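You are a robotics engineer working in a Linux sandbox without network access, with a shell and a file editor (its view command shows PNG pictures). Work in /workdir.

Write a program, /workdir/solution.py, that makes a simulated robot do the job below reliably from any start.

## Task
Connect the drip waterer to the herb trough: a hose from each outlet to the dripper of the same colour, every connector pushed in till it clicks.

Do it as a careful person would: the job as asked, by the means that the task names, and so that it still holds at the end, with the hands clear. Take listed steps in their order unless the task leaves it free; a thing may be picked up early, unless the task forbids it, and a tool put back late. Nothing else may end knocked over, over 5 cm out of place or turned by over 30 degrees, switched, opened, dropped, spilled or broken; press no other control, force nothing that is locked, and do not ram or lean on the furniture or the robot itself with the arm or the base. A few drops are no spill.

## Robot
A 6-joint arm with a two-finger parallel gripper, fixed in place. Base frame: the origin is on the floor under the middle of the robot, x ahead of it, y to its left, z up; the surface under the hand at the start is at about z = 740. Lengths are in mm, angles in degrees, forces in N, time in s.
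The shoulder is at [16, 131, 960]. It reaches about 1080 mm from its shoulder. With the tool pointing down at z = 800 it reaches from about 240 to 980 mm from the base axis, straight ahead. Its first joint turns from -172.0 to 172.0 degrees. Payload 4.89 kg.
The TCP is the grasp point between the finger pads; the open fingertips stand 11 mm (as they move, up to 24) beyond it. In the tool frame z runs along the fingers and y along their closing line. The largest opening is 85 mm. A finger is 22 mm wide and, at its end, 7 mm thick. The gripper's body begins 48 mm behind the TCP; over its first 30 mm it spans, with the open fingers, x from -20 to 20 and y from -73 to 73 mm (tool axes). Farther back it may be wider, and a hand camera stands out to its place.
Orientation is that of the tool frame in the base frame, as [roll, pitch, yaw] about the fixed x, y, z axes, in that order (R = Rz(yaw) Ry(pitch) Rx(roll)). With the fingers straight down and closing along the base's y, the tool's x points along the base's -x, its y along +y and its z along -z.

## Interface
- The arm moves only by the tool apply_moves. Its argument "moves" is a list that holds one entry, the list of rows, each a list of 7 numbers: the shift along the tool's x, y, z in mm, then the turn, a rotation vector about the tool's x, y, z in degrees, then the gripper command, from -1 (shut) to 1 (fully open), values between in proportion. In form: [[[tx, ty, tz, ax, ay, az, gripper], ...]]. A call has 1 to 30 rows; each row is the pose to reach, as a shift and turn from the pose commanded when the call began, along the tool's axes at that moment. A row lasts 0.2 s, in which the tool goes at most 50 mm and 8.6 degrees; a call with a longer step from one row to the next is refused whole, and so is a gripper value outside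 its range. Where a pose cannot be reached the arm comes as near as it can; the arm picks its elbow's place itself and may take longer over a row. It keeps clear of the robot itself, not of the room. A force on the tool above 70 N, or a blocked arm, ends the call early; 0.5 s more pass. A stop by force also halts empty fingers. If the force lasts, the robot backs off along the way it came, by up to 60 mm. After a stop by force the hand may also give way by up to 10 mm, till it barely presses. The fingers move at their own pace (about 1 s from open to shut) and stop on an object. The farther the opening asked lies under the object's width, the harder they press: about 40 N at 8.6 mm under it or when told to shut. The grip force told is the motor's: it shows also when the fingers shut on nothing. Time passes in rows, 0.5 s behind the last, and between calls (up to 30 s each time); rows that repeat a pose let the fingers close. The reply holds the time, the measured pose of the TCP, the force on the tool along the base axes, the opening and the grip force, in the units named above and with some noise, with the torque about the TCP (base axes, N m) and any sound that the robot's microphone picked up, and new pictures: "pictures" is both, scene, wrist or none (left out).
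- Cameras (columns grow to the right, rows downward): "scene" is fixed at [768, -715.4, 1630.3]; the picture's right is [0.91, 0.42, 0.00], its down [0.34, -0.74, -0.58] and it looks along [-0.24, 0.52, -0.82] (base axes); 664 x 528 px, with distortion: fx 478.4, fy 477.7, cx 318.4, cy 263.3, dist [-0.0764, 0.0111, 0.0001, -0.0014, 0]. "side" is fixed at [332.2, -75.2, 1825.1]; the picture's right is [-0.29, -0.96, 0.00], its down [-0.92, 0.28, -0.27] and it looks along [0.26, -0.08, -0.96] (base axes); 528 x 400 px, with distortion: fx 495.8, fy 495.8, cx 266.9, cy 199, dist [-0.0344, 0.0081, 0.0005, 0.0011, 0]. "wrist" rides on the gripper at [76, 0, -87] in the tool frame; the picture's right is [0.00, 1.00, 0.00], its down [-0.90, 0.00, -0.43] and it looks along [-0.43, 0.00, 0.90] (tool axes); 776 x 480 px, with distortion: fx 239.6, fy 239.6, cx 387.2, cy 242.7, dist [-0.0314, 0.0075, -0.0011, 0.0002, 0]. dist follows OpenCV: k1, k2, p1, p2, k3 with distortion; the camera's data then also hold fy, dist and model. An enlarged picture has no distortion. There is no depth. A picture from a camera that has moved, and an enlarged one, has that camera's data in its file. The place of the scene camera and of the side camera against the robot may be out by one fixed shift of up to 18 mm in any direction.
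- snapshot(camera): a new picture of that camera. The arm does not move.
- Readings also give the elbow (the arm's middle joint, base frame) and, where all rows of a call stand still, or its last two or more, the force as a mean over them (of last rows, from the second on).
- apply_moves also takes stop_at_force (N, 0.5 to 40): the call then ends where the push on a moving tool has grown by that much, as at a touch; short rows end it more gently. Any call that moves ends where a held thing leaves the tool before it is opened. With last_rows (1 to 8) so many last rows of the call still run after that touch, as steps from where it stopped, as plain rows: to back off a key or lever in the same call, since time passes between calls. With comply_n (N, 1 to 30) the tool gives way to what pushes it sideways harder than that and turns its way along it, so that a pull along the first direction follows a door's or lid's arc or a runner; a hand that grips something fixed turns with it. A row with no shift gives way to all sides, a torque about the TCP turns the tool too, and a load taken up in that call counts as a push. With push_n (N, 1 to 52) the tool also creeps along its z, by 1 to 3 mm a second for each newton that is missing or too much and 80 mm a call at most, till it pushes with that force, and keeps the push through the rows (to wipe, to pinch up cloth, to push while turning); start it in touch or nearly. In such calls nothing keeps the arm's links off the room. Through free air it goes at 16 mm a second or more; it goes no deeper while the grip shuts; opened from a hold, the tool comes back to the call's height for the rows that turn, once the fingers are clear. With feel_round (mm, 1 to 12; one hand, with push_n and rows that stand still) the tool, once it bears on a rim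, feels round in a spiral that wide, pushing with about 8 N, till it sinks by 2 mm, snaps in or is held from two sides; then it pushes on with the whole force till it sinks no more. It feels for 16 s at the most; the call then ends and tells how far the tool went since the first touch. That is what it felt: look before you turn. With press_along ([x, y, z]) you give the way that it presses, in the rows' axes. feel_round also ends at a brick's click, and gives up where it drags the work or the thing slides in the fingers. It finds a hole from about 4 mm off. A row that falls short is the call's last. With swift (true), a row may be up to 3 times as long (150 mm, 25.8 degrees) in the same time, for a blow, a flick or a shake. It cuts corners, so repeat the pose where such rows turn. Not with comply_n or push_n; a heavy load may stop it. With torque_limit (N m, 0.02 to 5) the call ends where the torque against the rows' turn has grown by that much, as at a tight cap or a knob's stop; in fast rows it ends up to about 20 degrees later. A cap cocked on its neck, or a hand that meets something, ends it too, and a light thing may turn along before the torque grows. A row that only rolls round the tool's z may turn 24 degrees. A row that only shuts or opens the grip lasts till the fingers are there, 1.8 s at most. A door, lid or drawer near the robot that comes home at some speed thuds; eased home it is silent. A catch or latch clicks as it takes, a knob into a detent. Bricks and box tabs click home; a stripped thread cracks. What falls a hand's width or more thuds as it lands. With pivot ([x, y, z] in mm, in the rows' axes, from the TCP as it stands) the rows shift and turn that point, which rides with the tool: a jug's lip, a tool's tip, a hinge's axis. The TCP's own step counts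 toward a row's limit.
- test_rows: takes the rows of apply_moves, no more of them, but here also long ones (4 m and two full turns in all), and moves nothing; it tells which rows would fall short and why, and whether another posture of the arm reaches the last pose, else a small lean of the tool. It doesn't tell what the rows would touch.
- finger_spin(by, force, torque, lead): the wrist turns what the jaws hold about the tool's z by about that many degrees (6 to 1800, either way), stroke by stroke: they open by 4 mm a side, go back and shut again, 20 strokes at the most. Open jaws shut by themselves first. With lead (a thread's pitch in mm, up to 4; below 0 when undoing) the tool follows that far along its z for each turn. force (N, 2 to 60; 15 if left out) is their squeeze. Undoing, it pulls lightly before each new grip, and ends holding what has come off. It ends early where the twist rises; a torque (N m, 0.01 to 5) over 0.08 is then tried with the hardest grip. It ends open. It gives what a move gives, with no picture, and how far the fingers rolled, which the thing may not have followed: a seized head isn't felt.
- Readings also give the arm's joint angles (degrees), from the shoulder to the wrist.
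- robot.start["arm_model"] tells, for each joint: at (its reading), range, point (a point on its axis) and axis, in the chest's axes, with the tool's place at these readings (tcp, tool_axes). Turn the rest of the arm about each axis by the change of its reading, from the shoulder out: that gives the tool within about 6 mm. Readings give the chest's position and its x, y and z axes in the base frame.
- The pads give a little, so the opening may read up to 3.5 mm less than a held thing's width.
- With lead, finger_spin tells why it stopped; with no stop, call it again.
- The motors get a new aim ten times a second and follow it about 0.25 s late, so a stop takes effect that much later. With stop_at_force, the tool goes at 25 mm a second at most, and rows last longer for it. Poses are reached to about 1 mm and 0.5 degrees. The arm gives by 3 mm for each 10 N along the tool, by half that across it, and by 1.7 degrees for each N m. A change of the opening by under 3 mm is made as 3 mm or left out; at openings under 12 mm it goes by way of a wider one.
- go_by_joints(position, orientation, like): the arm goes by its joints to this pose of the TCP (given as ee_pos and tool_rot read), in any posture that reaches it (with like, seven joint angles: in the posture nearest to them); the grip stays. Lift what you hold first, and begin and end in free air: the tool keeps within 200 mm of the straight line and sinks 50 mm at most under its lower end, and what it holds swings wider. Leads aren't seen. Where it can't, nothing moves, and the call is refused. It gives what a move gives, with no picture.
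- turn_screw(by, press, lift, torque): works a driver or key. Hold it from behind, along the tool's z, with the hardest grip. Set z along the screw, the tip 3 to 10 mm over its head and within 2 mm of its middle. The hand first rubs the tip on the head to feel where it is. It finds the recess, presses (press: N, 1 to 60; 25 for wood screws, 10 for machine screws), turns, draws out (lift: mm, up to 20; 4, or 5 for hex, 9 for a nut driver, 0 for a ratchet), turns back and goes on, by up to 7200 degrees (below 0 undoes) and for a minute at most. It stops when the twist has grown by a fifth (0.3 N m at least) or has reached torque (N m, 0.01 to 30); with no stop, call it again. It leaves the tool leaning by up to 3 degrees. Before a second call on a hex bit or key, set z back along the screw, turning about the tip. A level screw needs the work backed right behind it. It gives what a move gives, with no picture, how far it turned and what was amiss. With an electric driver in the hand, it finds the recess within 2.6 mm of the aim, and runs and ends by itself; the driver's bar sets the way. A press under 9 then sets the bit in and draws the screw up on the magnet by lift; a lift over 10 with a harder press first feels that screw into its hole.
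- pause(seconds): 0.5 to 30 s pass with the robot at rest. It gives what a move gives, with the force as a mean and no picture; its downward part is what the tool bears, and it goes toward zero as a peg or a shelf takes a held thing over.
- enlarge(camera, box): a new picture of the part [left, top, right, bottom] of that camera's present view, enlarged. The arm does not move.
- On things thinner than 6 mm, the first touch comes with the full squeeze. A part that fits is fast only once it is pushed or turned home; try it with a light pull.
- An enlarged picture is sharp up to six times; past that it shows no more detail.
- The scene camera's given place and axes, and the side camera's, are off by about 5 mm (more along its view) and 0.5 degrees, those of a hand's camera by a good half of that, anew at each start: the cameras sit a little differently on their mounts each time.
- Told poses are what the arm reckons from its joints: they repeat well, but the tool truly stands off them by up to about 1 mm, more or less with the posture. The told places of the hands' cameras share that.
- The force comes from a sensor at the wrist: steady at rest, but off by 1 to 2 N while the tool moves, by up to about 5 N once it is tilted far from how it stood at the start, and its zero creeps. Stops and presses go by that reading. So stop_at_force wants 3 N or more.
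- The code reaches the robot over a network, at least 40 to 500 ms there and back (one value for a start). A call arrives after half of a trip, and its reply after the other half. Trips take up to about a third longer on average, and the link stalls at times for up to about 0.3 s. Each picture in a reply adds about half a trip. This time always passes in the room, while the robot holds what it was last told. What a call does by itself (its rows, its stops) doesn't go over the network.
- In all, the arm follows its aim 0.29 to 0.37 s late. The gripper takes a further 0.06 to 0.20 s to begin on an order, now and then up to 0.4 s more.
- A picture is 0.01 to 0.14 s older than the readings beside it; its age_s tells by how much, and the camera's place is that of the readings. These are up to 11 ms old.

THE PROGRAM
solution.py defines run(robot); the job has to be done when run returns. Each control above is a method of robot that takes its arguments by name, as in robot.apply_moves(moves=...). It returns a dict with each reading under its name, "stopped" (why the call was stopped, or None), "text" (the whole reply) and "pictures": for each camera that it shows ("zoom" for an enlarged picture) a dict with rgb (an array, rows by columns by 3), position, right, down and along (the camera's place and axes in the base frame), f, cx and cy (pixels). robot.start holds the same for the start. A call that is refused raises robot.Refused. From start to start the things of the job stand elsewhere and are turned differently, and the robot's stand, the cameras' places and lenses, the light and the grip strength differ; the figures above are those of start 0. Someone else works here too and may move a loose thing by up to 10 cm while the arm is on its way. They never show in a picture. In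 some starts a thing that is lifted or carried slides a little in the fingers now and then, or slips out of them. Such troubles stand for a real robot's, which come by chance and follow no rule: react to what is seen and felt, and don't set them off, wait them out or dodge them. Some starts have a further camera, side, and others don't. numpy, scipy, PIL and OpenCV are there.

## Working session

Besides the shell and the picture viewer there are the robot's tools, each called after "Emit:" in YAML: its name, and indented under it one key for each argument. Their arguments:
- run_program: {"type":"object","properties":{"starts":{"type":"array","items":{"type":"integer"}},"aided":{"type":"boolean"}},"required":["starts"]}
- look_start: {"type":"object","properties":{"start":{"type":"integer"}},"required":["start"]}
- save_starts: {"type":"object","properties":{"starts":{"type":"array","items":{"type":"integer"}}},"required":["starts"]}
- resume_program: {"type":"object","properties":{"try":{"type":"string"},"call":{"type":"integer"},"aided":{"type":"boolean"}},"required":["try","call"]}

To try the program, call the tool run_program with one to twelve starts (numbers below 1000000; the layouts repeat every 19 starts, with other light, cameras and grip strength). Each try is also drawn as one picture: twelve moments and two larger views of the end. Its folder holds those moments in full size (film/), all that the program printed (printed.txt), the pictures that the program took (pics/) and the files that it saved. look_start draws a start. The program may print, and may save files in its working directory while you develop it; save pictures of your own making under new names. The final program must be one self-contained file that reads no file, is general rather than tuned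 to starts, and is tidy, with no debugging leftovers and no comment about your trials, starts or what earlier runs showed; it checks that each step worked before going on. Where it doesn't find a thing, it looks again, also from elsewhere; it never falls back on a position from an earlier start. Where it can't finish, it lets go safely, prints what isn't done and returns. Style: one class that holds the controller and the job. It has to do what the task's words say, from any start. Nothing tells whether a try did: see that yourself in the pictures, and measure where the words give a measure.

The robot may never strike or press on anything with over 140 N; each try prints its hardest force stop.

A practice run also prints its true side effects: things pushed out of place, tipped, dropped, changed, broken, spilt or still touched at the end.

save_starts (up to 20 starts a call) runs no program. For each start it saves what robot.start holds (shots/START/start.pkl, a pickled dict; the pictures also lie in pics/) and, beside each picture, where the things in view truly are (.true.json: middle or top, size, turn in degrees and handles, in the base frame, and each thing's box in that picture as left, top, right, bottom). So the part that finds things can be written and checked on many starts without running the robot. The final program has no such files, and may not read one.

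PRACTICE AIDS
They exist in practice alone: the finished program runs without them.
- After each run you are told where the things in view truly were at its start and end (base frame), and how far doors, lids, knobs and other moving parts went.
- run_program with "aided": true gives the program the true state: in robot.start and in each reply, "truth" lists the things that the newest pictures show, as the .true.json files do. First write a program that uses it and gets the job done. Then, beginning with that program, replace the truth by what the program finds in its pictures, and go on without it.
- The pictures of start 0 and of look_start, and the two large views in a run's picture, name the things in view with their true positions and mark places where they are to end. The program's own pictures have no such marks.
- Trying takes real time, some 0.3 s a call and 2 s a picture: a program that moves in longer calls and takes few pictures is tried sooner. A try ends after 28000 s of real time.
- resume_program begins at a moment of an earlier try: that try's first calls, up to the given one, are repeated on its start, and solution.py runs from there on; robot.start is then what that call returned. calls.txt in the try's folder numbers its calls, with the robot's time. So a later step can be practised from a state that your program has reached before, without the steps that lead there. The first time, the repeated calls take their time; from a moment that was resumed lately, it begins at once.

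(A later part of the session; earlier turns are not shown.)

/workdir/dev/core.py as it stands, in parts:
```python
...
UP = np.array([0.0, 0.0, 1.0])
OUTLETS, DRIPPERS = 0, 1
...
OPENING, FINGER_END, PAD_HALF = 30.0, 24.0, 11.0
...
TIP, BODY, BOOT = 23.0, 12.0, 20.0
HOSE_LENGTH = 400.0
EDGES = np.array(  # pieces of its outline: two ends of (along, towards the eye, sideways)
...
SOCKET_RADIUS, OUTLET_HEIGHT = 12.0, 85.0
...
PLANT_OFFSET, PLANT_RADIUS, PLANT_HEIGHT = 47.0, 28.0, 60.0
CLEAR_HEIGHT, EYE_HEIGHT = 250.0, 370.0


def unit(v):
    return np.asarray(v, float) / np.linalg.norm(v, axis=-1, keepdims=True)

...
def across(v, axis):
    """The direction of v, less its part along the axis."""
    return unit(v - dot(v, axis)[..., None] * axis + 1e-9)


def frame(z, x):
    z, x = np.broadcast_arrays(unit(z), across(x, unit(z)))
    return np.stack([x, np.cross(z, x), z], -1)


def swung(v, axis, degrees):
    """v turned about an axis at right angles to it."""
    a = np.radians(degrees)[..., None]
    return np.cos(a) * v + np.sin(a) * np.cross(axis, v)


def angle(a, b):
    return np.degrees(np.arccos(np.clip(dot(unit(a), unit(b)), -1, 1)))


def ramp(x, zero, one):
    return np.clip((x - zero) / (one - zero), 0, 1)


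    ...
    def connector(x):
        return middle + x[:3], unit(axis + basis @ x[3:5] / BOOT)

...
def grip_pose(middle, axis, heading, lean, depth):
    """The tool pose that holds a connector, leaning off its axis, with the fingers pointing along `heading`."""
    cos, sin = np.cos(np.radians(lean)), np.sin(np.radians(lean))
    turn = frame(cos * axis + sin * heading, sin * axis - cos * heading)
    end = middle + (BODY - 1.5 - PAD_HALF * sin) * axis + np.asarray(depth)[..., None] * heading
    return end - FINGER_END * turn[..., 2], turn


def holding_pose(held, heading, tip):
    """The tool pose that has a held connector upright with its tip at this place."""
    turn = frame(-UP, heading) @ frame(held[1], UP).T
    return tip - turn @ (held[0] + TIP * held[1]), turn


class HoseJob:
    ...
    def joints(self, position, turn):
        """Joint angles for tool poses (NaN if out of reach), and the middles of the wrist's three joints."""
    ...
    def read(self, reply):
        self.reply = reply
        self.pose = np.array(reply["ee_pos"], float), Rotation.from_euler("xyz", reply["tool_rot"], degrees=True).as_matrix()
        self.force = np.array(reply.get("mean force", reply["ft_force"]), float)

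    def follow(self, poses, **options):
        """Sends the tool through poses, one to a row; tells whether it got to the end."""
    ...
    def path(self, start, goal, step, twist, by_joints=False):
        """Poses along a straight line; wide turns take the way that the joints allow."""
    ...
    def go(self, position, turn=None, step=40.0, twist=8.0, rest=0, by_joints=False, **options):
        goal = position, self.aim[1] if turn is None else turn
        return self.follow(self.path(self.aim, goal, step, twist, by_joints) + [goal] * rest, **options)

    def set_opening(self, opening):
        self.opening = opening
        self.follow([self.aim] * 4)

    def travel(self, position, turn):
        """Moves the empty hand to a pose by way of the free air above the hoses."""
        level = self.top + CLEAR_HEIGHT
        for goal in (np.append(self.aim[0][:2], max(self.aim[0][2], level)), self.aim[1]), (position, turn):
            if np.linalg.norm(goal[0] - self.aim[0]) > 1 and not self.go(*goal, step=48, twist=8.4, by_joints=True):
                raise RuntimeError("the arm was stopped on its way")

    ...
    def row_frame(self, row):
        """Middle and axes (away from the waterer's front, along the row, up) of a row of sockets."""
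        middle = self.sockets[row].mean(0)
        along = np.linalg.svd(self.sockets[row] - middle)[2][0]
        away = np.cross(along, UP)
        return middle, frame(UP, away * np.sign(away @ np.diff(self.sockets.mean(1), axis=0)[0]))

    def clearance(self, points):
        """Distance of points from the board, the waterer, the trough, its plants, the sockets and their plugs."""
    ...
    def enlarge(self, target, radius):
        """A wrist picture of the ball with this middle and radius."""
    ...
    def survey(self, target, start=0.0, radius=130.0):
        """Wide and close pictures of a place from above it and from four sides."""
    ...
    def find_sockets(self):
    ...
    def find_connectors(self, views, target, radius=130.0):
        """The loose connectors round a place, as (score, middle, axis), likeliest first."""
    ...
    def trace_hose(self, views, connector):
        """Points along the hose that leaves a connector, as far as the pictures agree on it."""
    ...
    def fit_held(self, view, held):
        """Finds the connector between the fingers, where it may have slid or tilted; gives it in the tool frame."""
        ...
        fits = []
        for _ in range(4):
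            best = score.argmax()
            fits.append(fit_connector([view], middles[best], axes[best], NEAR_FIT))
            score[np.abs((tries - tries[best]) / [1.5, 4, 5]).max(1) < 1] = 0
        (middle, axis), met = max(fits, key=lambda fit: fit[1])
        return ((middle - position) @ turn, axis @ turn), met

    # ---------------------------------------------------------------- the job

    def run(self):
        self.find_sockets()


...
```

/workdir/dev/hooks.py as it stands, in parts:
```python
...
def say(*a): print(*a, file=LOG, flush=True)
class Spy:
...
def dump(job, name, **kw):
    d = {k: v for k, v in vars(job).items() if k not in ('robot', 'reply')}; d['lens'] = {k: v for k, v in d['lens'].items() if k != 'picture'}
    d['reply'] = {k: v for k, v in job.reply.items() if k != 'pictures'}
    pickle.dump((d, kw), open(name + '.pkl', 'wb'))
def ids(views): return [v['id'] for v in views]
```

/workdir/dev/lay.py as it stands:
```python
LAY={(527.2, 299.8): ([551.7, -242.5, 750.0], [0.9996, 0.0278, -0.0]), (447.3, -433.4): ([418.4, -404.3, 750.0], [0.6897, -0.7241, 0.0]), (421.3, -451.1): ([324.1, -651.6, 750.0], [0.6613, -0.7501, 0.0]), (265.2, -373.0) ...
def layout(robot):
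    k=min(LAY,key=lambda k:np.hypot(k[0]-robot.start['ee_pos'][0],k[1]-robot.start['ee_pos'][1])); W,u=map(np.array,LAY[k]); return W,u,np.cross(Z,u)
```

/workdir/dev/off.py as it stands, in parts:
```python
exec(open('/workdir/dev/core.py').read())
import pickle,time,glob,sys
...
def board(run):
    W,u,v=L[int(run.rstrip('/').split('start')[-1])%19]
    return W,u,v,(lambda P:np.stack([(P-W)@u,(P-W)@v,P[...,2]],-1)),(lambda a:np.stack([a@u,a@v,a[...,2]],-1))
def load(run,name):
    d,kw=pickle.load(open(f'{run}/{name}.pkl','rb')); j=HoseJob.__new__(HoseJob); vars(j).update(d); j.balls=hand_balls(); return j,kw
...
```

View /tmp/m.png

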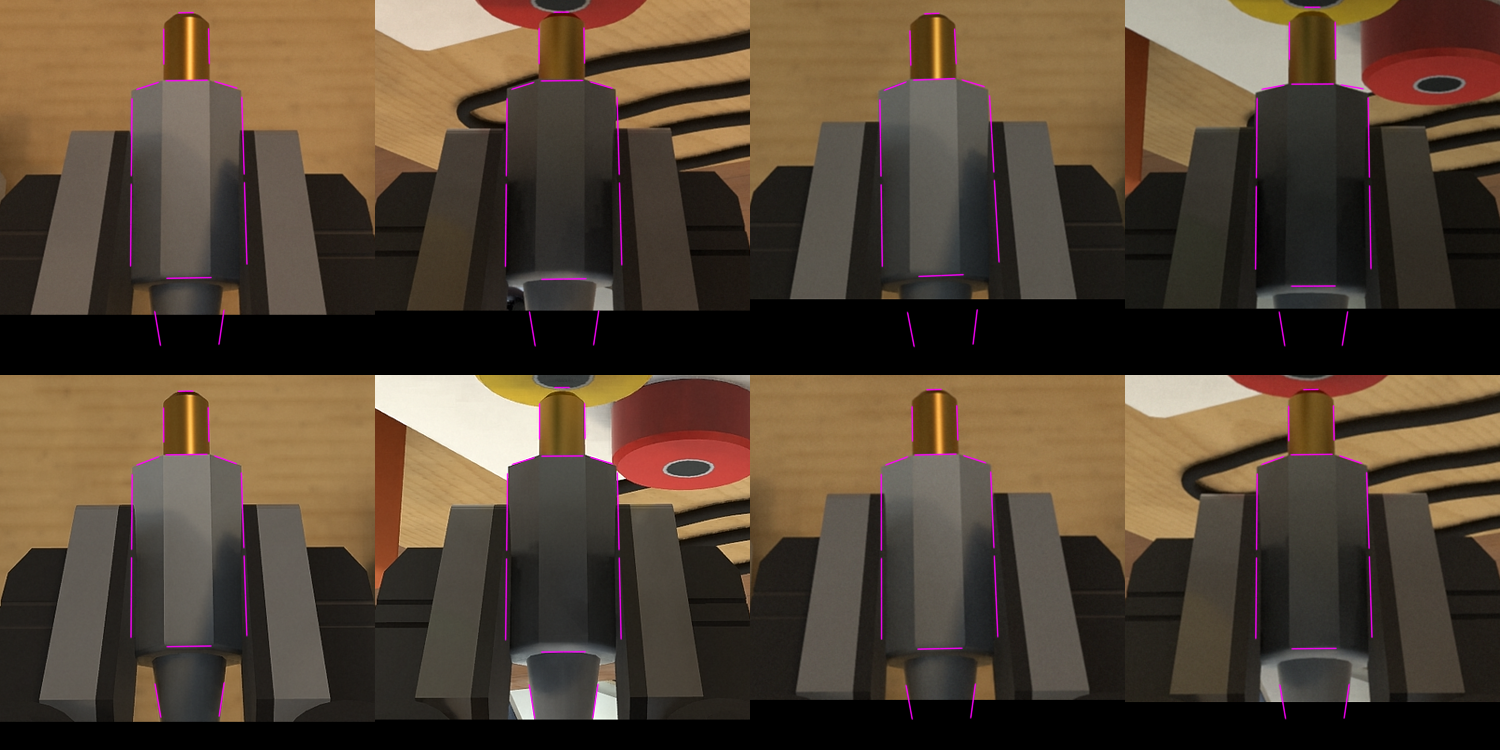

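```bash
cd /workdir; cat > /tmp/a.py <<'E'
exec(open('/workdir/dev/off.py').read())
np.set_printoptions(precision=2); ims=[]
for s in (1,3,10,14):
    run=f'runs/006_start{s}'
    for n in ('h0','h1'):
        d=pickle.load(open(f'{run}/{n}.pkl','rb')); p,R=d['_p'],d['_R']
        t=min((t for t in d['truth'] if t['name']=='hose connector'),key=lambda t:np.linalg.norm(t['centre']-p))
        print(s,n,(t['centre']-p)@R,t['tilt'],'tool elev',angle(R[:,2],-Z).round(1),d['_w'],d['pictures']['zoom']['f'])
        if s in(10,3):
            im=d['pictures']['zoom']['rgb'][100:,290:480,::-1]; im=np.clip(255*(im/255.)**.7,0,255).astype(np.uint8); ims.append(cv2.resize(im,None,fx=2.4,fy=2.4,interpolation=cv2.INTER_CUBIC))
cv2.imwrite('/tmp/m.png',np.hstack(ims))
E
python /tmp/a.py
```

```text
1 h0 [-0.06 -0.21 28.39] 93 tool elev 50.0 14.1 1207.9
1 h1 [-0.87  0.44 28.19] 4 tool elev 39.8 14.1 1207.9
3 h0 [-1.23 -0.52 27.88] 90 tool elev 49.9 14.0 1207.9
3 h1 [-0.89  0.09 27.68] 4 tool elev 40.1 14.0 1207.9
10 h0 [-0.07  0.14 28.17] 90 tool elev 49.9 14.1 1207.9
10 h1 [-0.79 -0.1  28.25] 1 tool elev 40.1 14.1 1207.9
14 h0 [-2.09  0.47 27.22] 91 tool elev 50.0 13.9 1207.9
14 h1 [-1.62  0.33 27.64] 1 tool elev 40.1 13.9 1207.9
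```

View /tmp/m.png

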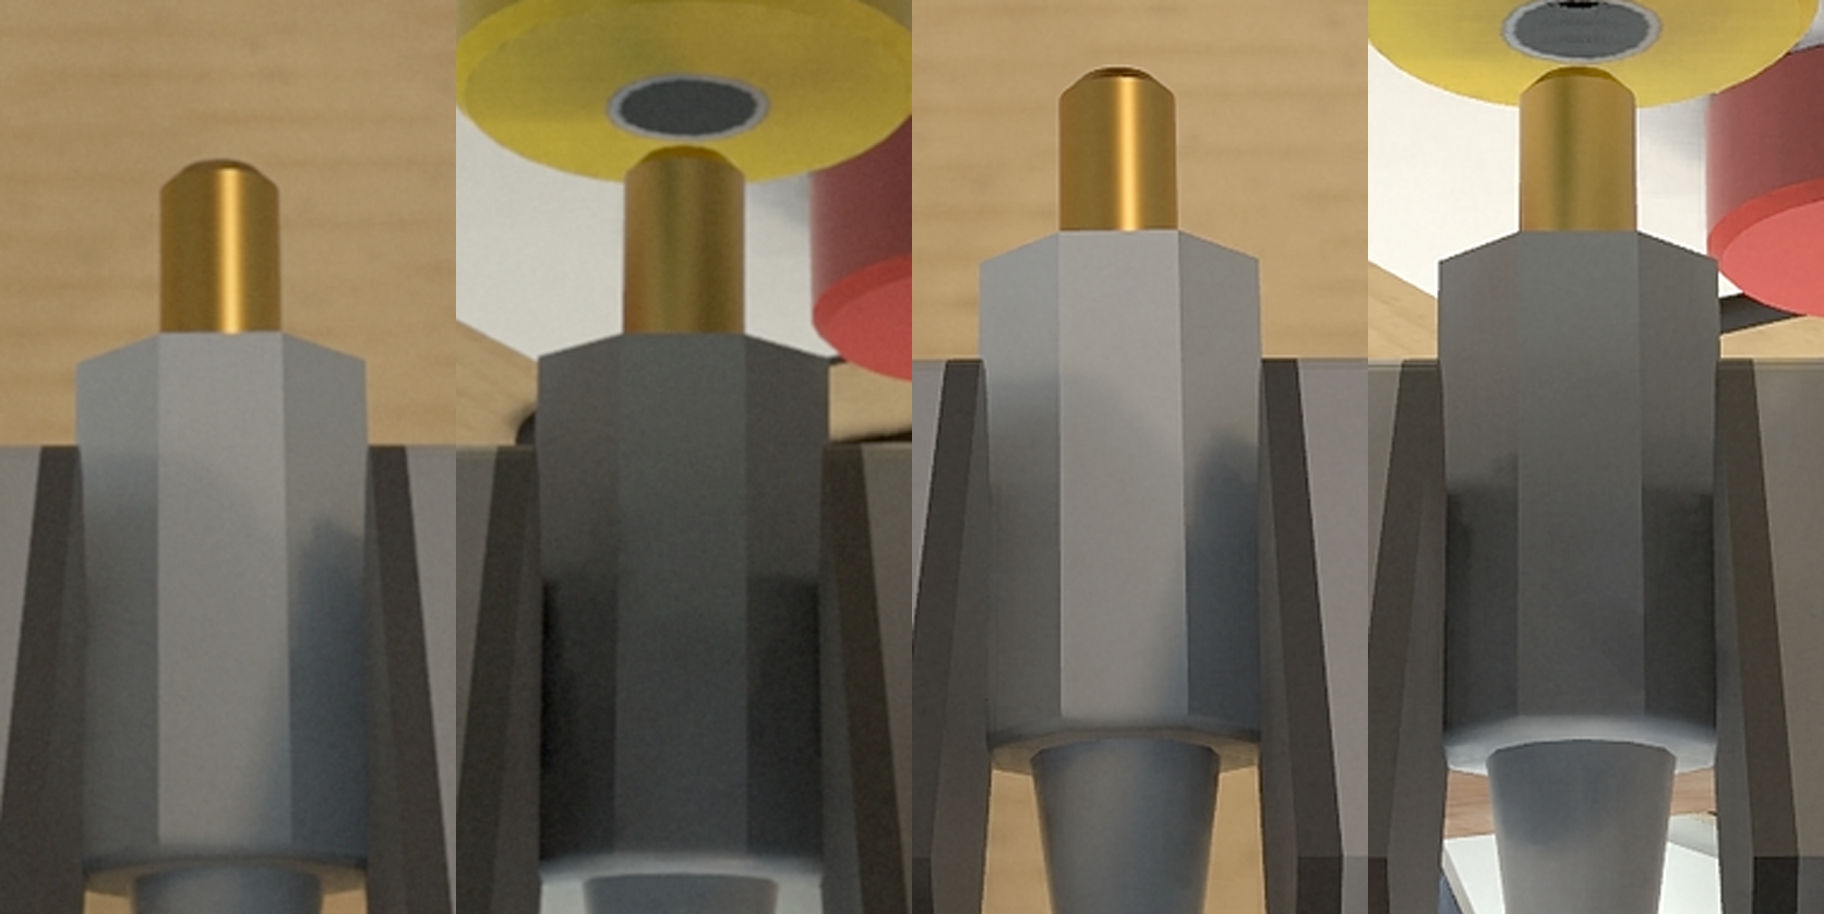

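```bash
cd /workdir; python - <<'E'
s=open('dev/core.py').read()
s=s.replace('''    # ---------------------------------------------------------------- the job
''','''    # ---------------------------------------------------------------- planning

    def room(self, positions, turns, hoses):
        """For tool poses: the hand's distance from rigid things (-99 if out of reach) and from these hoses."""
        q, wrist = self.joints(positions, turns)
        rigid, soft, reached = np.full(q.shape[:-1], -99.0), np.full(q.shape[:-1], 99.0), np.isfinite(q[..., 0])
        turns = np.broadcast_to(turns, positions.shape + (3,))
        points = np.concatenate([positions[reached, None] + self.balls[:, :3] @ turns[reached].swapaxes(1, 2), wrist[reached]], 1)
        radii = np.append(self.balls[:, 3], [55] * 3)
        rigid[reached] = (self.clearance(points) - radii).min(1)
        if hoses:
            tree = spatial.cKDTree(np.concatenate(hoses))
            soft[reached] = np.minimum((tree.query(points, distance_upper_bound=90)[0] - radii).min(1), 99)
        return rigid, soft

    def way_cost(self, positions, turns, hoses):
        """The cost of reaching tool poses from above and then along the fingers, or of leaving them that way."""
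        legs = [(0, 0), (20, 0), (45, 0), (BACK_OFF, 0), (BACK_OFF, 50), (BACK_OFF, 110)]
        rigid, soft = self.room(np.array([positions - back * turns[..., 2] + up * UP for back, up in legs]), turns, hoses)
        tight = np.maximum(8 - rigid[1:], 0).sum(0) + np.maximum(3 - rigid[0], 0)
        return np.where(rigid.min(0) > 0.5, tight + 0.5 * np.maximum(15 - soft, 0).sum(0), np.inf)

    def plan(self, connector, own_hose, socket, liking):
        """The best grip pose on a connector, and the fingers' heading at the socket; None if there is none."""
        (middle, axis), others = connector, list(self.hoses.values())
        rounds = np.arange(0, 360, 15)
        grip_headings = swung(across(-UP, axis), axis, rounds)
        headings = swung(self.row_frame(OUTLETS)[1][:, 0], UP, rounds)
        righted = Rotation.align_vectors([-UP], [axis])[0].apply(grip_headings)
        best = np.inf, None
        for lean in (30, 35, 40, 45, 50, 55, 60, 65, 70, 75, 80):
            positions, turns = grip_pose(middle, axis, grip_headings, lean, DEEPEST)
            lowest = positions[:, 2] + FINGER_END * turns[:, 2, 2] - np.abs(turns[:, 2, :2]) @ [PAD_HALF, OPENING / 2 + 7]
            sunk = np.maximum(self.top - OUTLET_HEIGHT + 1.5 - lowest, 0) / np.maximum(-grip_headings[:, 2], 1e-3)
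            positions, turns = grip_pose(middle, axis, grip_headings, lean, DEEPEST - np.minimum(sunk, 8))
            taking = self.way_cost(positions, turns, others + [own_hose[6:]]) + np.minimum(sunk, 8)
            seated = grip_pose(socket + BODY * UP, -UP, headings, lean, DEEPEST)
            setting = self.way_cost(*seated, others) + liking(rounds)
            cost = taking[:, None] + setting + 0.04 * angle(righted[:, None], headings) + 0.4 * abs(lean - 38)
            grip, heading = np.unravel_index(cost.argmin(), cost.shape)
            if cost.min() < best[0]:
                best = cost.min(), ((positions[grip], turns[grip]), headings[heading])
        return best[1]

    def carry_path(self, start, goal, held, order=0):
        """Poses that take a held connector straight to a goal, yawing the short way if the joints allow."""
        pitch = Rotation.align_vectors([goal[1] @ held[1]], [start[1] @ held[1]])[0].as_rotvec()
        yaw = Rotation.from_matrix(goal[1] @ (Rotation.from_rotvec(pitch).as_matrix() @ start[1]).T).as_rotvec()[2]
        first, last = (position + turn @ held[0] for position, turn in (start, goal))
        for yaw in yaw, yaw - np.copysign(2 * np.pi, yaw):
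            count = int(max(np.linalg.norm(last - first) / 20, np.degrees(abs(yaw) + np.linalg.norm(pitch)) / 5)) + 1
            share = np.arange(count + 1)[:, None] / count
            a, b = (share, share) if not order else (ramp(share, 0, 0.65), ramp(share, 0.35, 1))[::order]
            turns = (Rotation.from_rotvec(a * yaw * UP) * Rotation.from_rotvec(b * pitch)).as_matrix() @ start[1]
            positions = first + share * (last - first) - turns @ held[0]
            if np.abs(np.diff(self.joints(positions, turns)[0], axis=0)).max() < 30:
                return list(zip(positions, turns))[1:]
        return self.path(start, goal, 20, 6, by_joints=True)

    # ---------------------------------------------------------------- handling a connector

    def holding(self):
        return 10.5 < self.reply["width"] < 17

    def take(self, connector, grip):
        """Grips a connector; gives it in the tool frame."""
        position, turn = grip
        before = position - BACK_OFF * turn[:, 2]
        self.opening = OPENING
        self.travel_over(before, turn)
        if not (self.go(before, turn, step=25) and self.go(position, turn, step=5, rest=1, stop_at_force=7)):
            raise RuntimeError("the hand met something on its way to a connector")
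        self.set_opening(0)
        if not self.holding():
            raise RuntimeError("the fingers missed the connector")
        return (connector[0] - self.pose[0]) @ self.pose[1], connector[1] @ self.pose[1]

    def travel_over(self, position, turn):
        for height in np.arange(self.top + CLEAR_HEIGHT, position[2], -25):
            above = np.append(position[:2], height)
            if np.isfinite(self.joints(above, turn)[0]).all():
                return self.travel(above, turn)
        raise RuntimeError("a place is out of reach")

    def carry(self, held, heading, socket, order=0):
        """Brings a held connector upright over a socket, as low as things allow."""
        position, turn = self.aim
        best = np.inf, None
        for height in (HOVER, 45, 70, 100, 130, 160, 190):
            lifted = position + (socket[2] + height + TIP - (position + turn @ held[0])[2]) * UP, turn
            poses = self.carry_path(lifted, holding_pose(held, heading, socket + height * UP), held, order)
            rigid, soft = self.room(*map(np.array, zip(*poses)), list(self.hoses.values()))
            cost = 10 * max(8 - rigid.min(), 0) + max(10 - soft.min(), 0) + 0.05 * height
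            best = min(best, (cost, self.path(self.aim, lifted, 15, 6) + poses), key=lambda way: way[0])
        if not (self.follow(best[1]) and self.go(*holding_pose(held, heading, socket + HOVER * UP), step=15, rest=2)):
            raise RuntimeError("the connector was lost or stopped on its way")

    def check_hold(self, held):
        view = self.enlarge(self.pose[0] + self.pose[1] @ held[0], 25)
        return self.fit_held(view, held)

    def press(self, limit, zero):
        """Pushes down in short steps till the force reaches a limit; tells whether a click was heard."""
        for _ in range(10):
            self.go(self.aim[0] - 2.2 * UP, rest=2)
            if "snap" in self.reply["text"] or "click" in self.reply["text"]:
                return True
            if self.force[2] - zero > limit or not self.holding():
                break
        return False

    def insert(self, held, heading, socket):
        """Feels for the hole round the place where it was seen, then pushes the connector in till it clicks."""
        sideways = np.cross(UP, heading)
        for ahead, aside in PECKS:
            above = holding_pose(held, heading, socket + ahead * heading + aside * sideways + 2 * UP)
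            self.go(*above, step=8, rest=2)
            zero = self.force[2]
            self.go(above[0] - 3 * UP)
            clicked = self.press(8, zero)
            if clicked or above[0][2] - 2 - self.pose[0][2] > 3:
                break
            self.go(*above, step=8)
        else:
            return False
        entered = self.aim[0]
        for ahead in (0, 2, -2, 4, -4):
            if clicked or self.press(28, zero):
                return True
            self.go(entered + ahead * heading, step=3, rest=1)
        return False

    def let_go(self):
        """Opens the fingers and draws the hand back and up."""
        self.go(*self.pose, rest=1)
        self.set_opening(OPENING)
        self.go(self.aim[0] - BACK_OFF * self.aim[1][:, 2], step=12)

    # ---------------------------------------------------------------- the job
''')
s=s.replace('''CLEAR_HEIGHT, EYE_HEIGHT = 250.0, 370.0
''','''CLEAR_HEIGHT, EYE_HEIGHT = 250.0, 370.0
BACK_OFF, HOVER, DEEPEST = 70.0, 20.0, 3.0
PECKS = sorted(((1.6 * (a + b % 2 / 2), 1.4 * b) for a in range(-3, 4) for b in range(-2, 3)),
               key=lambda peck: np.hypot(peck[0], 1.3 * peck[1]))[:19]
''')
s=s.replace("HOSE_LENGTH = 400.0","HOSE_LENGTH = 405.0")
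open('dev/core.py','w').write(s)
E
cat > dev/x2.py <<'E'
# start: (connector v, row, socket v, heading, order)
VAR={0:(204,0,40,45,1),1:(244,0,40,45,1),3:(204,0,40,-60,0),6:(244,0,40,-60,0),10:(244,0,40,105,-1),12:(204,0,40,105,-1),
     16:(404,1,140,45,0),18:(364,1,140,45,0),14:(404,1,140,-90,0),15:(364,1,140,-90,0),2:(-221,0,-80,60,0),13:(-261,0,-80,60,0)}
def run(robot):
    W,u,v=layout(robot); bo=lambda P:np.stack([(P-W)@u,(P-W)@v,P[...,2]],-1); bd=lambda a:(100*np.array([a@u,a@v,a[2]])).round()
    s=list(LAY).index(min(LAY,key=lambda k:np.hypot(k[0]-robot.start['ee_pos'][0],k[1]-robot.start['ee_pos'][1])))
    cv,row,sv,h,order=VAR[s]; say('variant',VAR[s]); spy=Spy(robot)
    job=HoseJob(spy); job.find_sockets()
    T=W+cv*v+7*Z; wide,close=job.survey(T); cs=job.find_connectors(close,T,60)
    sc,met,m,a=min([c for c in cs if c[1]>.75],key=lambda c:np.linalg.norm(c[2]-T)); hose=job.trace_hose(wide,(m,a))
    k=np.abs(bo(job.sockets[row])[:,1]-sv).argmin(); S=job.sockets[row,k]
    t=time.process_time(); grip,heading=job.plan((m,a),hose,S,lambda r:.5*np.abs((r-h+180)%360-180)); say('plan cpu',time.process_time()-t,'lean',angle(grip[1][:,2],a),'heading',np.degrees(np.arctan2(heading@v,heading@u)))
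    held=job.take((m,a),grip); ed=lambda h:(h[0]+TIP*h[1],np.degrees(np.arctan2(h[1][0],h[1][2])).round(1))
    def hand(name):
        got,met=job.check_hold(held); dump(job,name,held=held,pic=spy.pic)
        tr=min((t for t in spy.truth if t['name']=='hose connector'),key=lambda t:np.linalg.norm(t['centre']-job.pose[0])); say(name,'guess',ed(held),'fit',ed(got),met,'truth',(tr['centre']-job.pose[0])@job.pose[1],tr['tilt'])
    hand('h0'); job.carry(held,heading,S,order); hand('h1')
    spy.loud=True; ok=job.insert(held,heading,S); say('inserted',ok); job.filled[row,k]=True
    if s in (15,18):
        job.go(*job.pose,rest=2)
        for i in range(4): job.go(job.aim[0]+1.2*Z,rest=2)
        job.go(job.aim[0]-4.8*Z,rest=2)
    job.let_go(); spy.loud=False
    T=W+np.sign(cv)*190*v+(40 if row==0 else 100)*u+30*Z; wide,close=job.survey(T); dump(job,'sv1',T=T,wide=ids(wide),close=ids(close),S=S)
    hose=job.trace_hose(wide,(S+BODY*Z,-Z)); say('hose',len(hose)*6-6,bo(hose[::8]).round().tolist(),bo(hose[-1]))
    for sc,met,m,a in job.find_connectors(close,T):
        if met>.7 and a[2]<-.1: say('B',round(sc,2),round(met,2),bo(m),bd(a),angle(a,-Z).round())
E
cat dev/core.py dev/hooks.py dev/lay.py dev/x2.py > solution.py; cat > /tmp/a.py <<'E'
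exec(open('/workdir/dev/off.py').read())
for s in (2,7,12):
    run=f'runs/007_start{s}'; W,u,v,bo,bd=board(run); j,kw=load(run,'sv0'); z=j.top-85+7
    for cv in (204,-221):
        m=W-27.5*u+cv*v; m[2]=z; hose=m+np.arange(20,200,6)[:,None]*u; S=j.sockets[0,2]
        t=time.time(); grip,h=j.plan((m,-u),hose,S,lambda r:.5*np.abs((r-45+180)%360-180)); held=((m-grip[0])@grip[1],-u@grip[1]); print(s,cv,time.time()-t,angle(grip[1][:,2],-u),bd(h),held)
        j.aim=grip; j.follow=lambda p,**k:print(len(p),bo(p[-1][0]),max(np.linalg.norm(a[0]-b[0]) for a,b in zip(p,p[1:])),max(Rotation.from_matrix(a[1].T@b[1]).magnitude()*57.3 for a,b in zip(p,p[1:]))) or True
        j.go=lambda *a,**k:True
        for o in (0,1,-1): j.carry(held,h,S,o)
E
python /tmp/a.py
```

```text
2 204 0.32167935371398926 49.99999999701453 [0.7 0.7 0. ] (array([-2.6,  0. , 23.9]), array([ 0.8, -0. ,  0.6]))
36 [-13.7 -14.3 892.1] 13.443725766585771 3.725959943140759
36 [-13.7 -14.3 892.1] 13.443725766585771 5.73202547271089
36 [-13.7 -14.3 892.1] 13.443725766585771 5.7320254727109
2 -221 0.24720072746276855 69.99999999550761 [0.7 0.7 0. ] (array([ 0.4, -0. , 22.3]), array([ 0.9, -0. ,  0.3]))
36 [-14.3 -14.9 886.8] 13.443725765949466 3.725959944001373
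36 [-14.3 -14.9 886.8] 13.443725765949466 5.732025474034959
36 [-14.3 -14.9 886.8] 13.443725765949466 5.732025474034972
7 204 0.4979584217071533 45.000000028761484 [0.3 1.  0. ] (array([-3.5,  0. , 23.7]), array([ 0.7, -0. ,  0.7]))
31 [ -4.3 -18.4 893.6] 13.631211761707798 5.882546325367061
43 [ -4.3 -18.4 893.6] 13.444640959294816 5.302694342715236
31 [ -4.3 -18.4 893.6] 13.631211761707798 5.882546325367061
7 -221 0.5021097660064697 40.0000000237671 [0.3 1.  0. ] (array([-4.4,  0. , 23.3]), array([ 0.6, -0. ,  0.8]))
43 [ -4.  -17.6 894.3] 13.444640959506955 3.446923257996279
43 [ -4.  -17.6 894.3] 13.444640959506955 5.30269434191491
31 [ -4.  -17.6 894.3] 13.444640959506955 5.759431070087961
12 204 0.3771531581878662 45.000000029211286 [0.7 0.7 0. ] (array([-3.5,  0. , 23.7]), array([ 0.7, -0. ,  0.7]))
36 [-13.8 -14.3 893. ] 13.443668813939098 3.726391913129877
36 [-13.8 -14.3 893. ] 13.443668813939098 5.7326898111469085
36 [-13.8 -14.3 893. ] 13.443668813939098 5.732689811146907
12 -221 0.39043164253234863 40.0000000241388 [0.7 0.7 0. ] (array([-4.4,  0. , 23.3]), array([ 0.6, -0. ,  0.8]))
36 [-13.2 -13.7 893.7] 13.443668814155103 3.7263919127104415
36 [-13.2 -13.7 893.7] 13.443668814155103 5.732689810501632
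36 [-13.2 -13.7 893.7] 13.443668814155103 5.732689810501639
```

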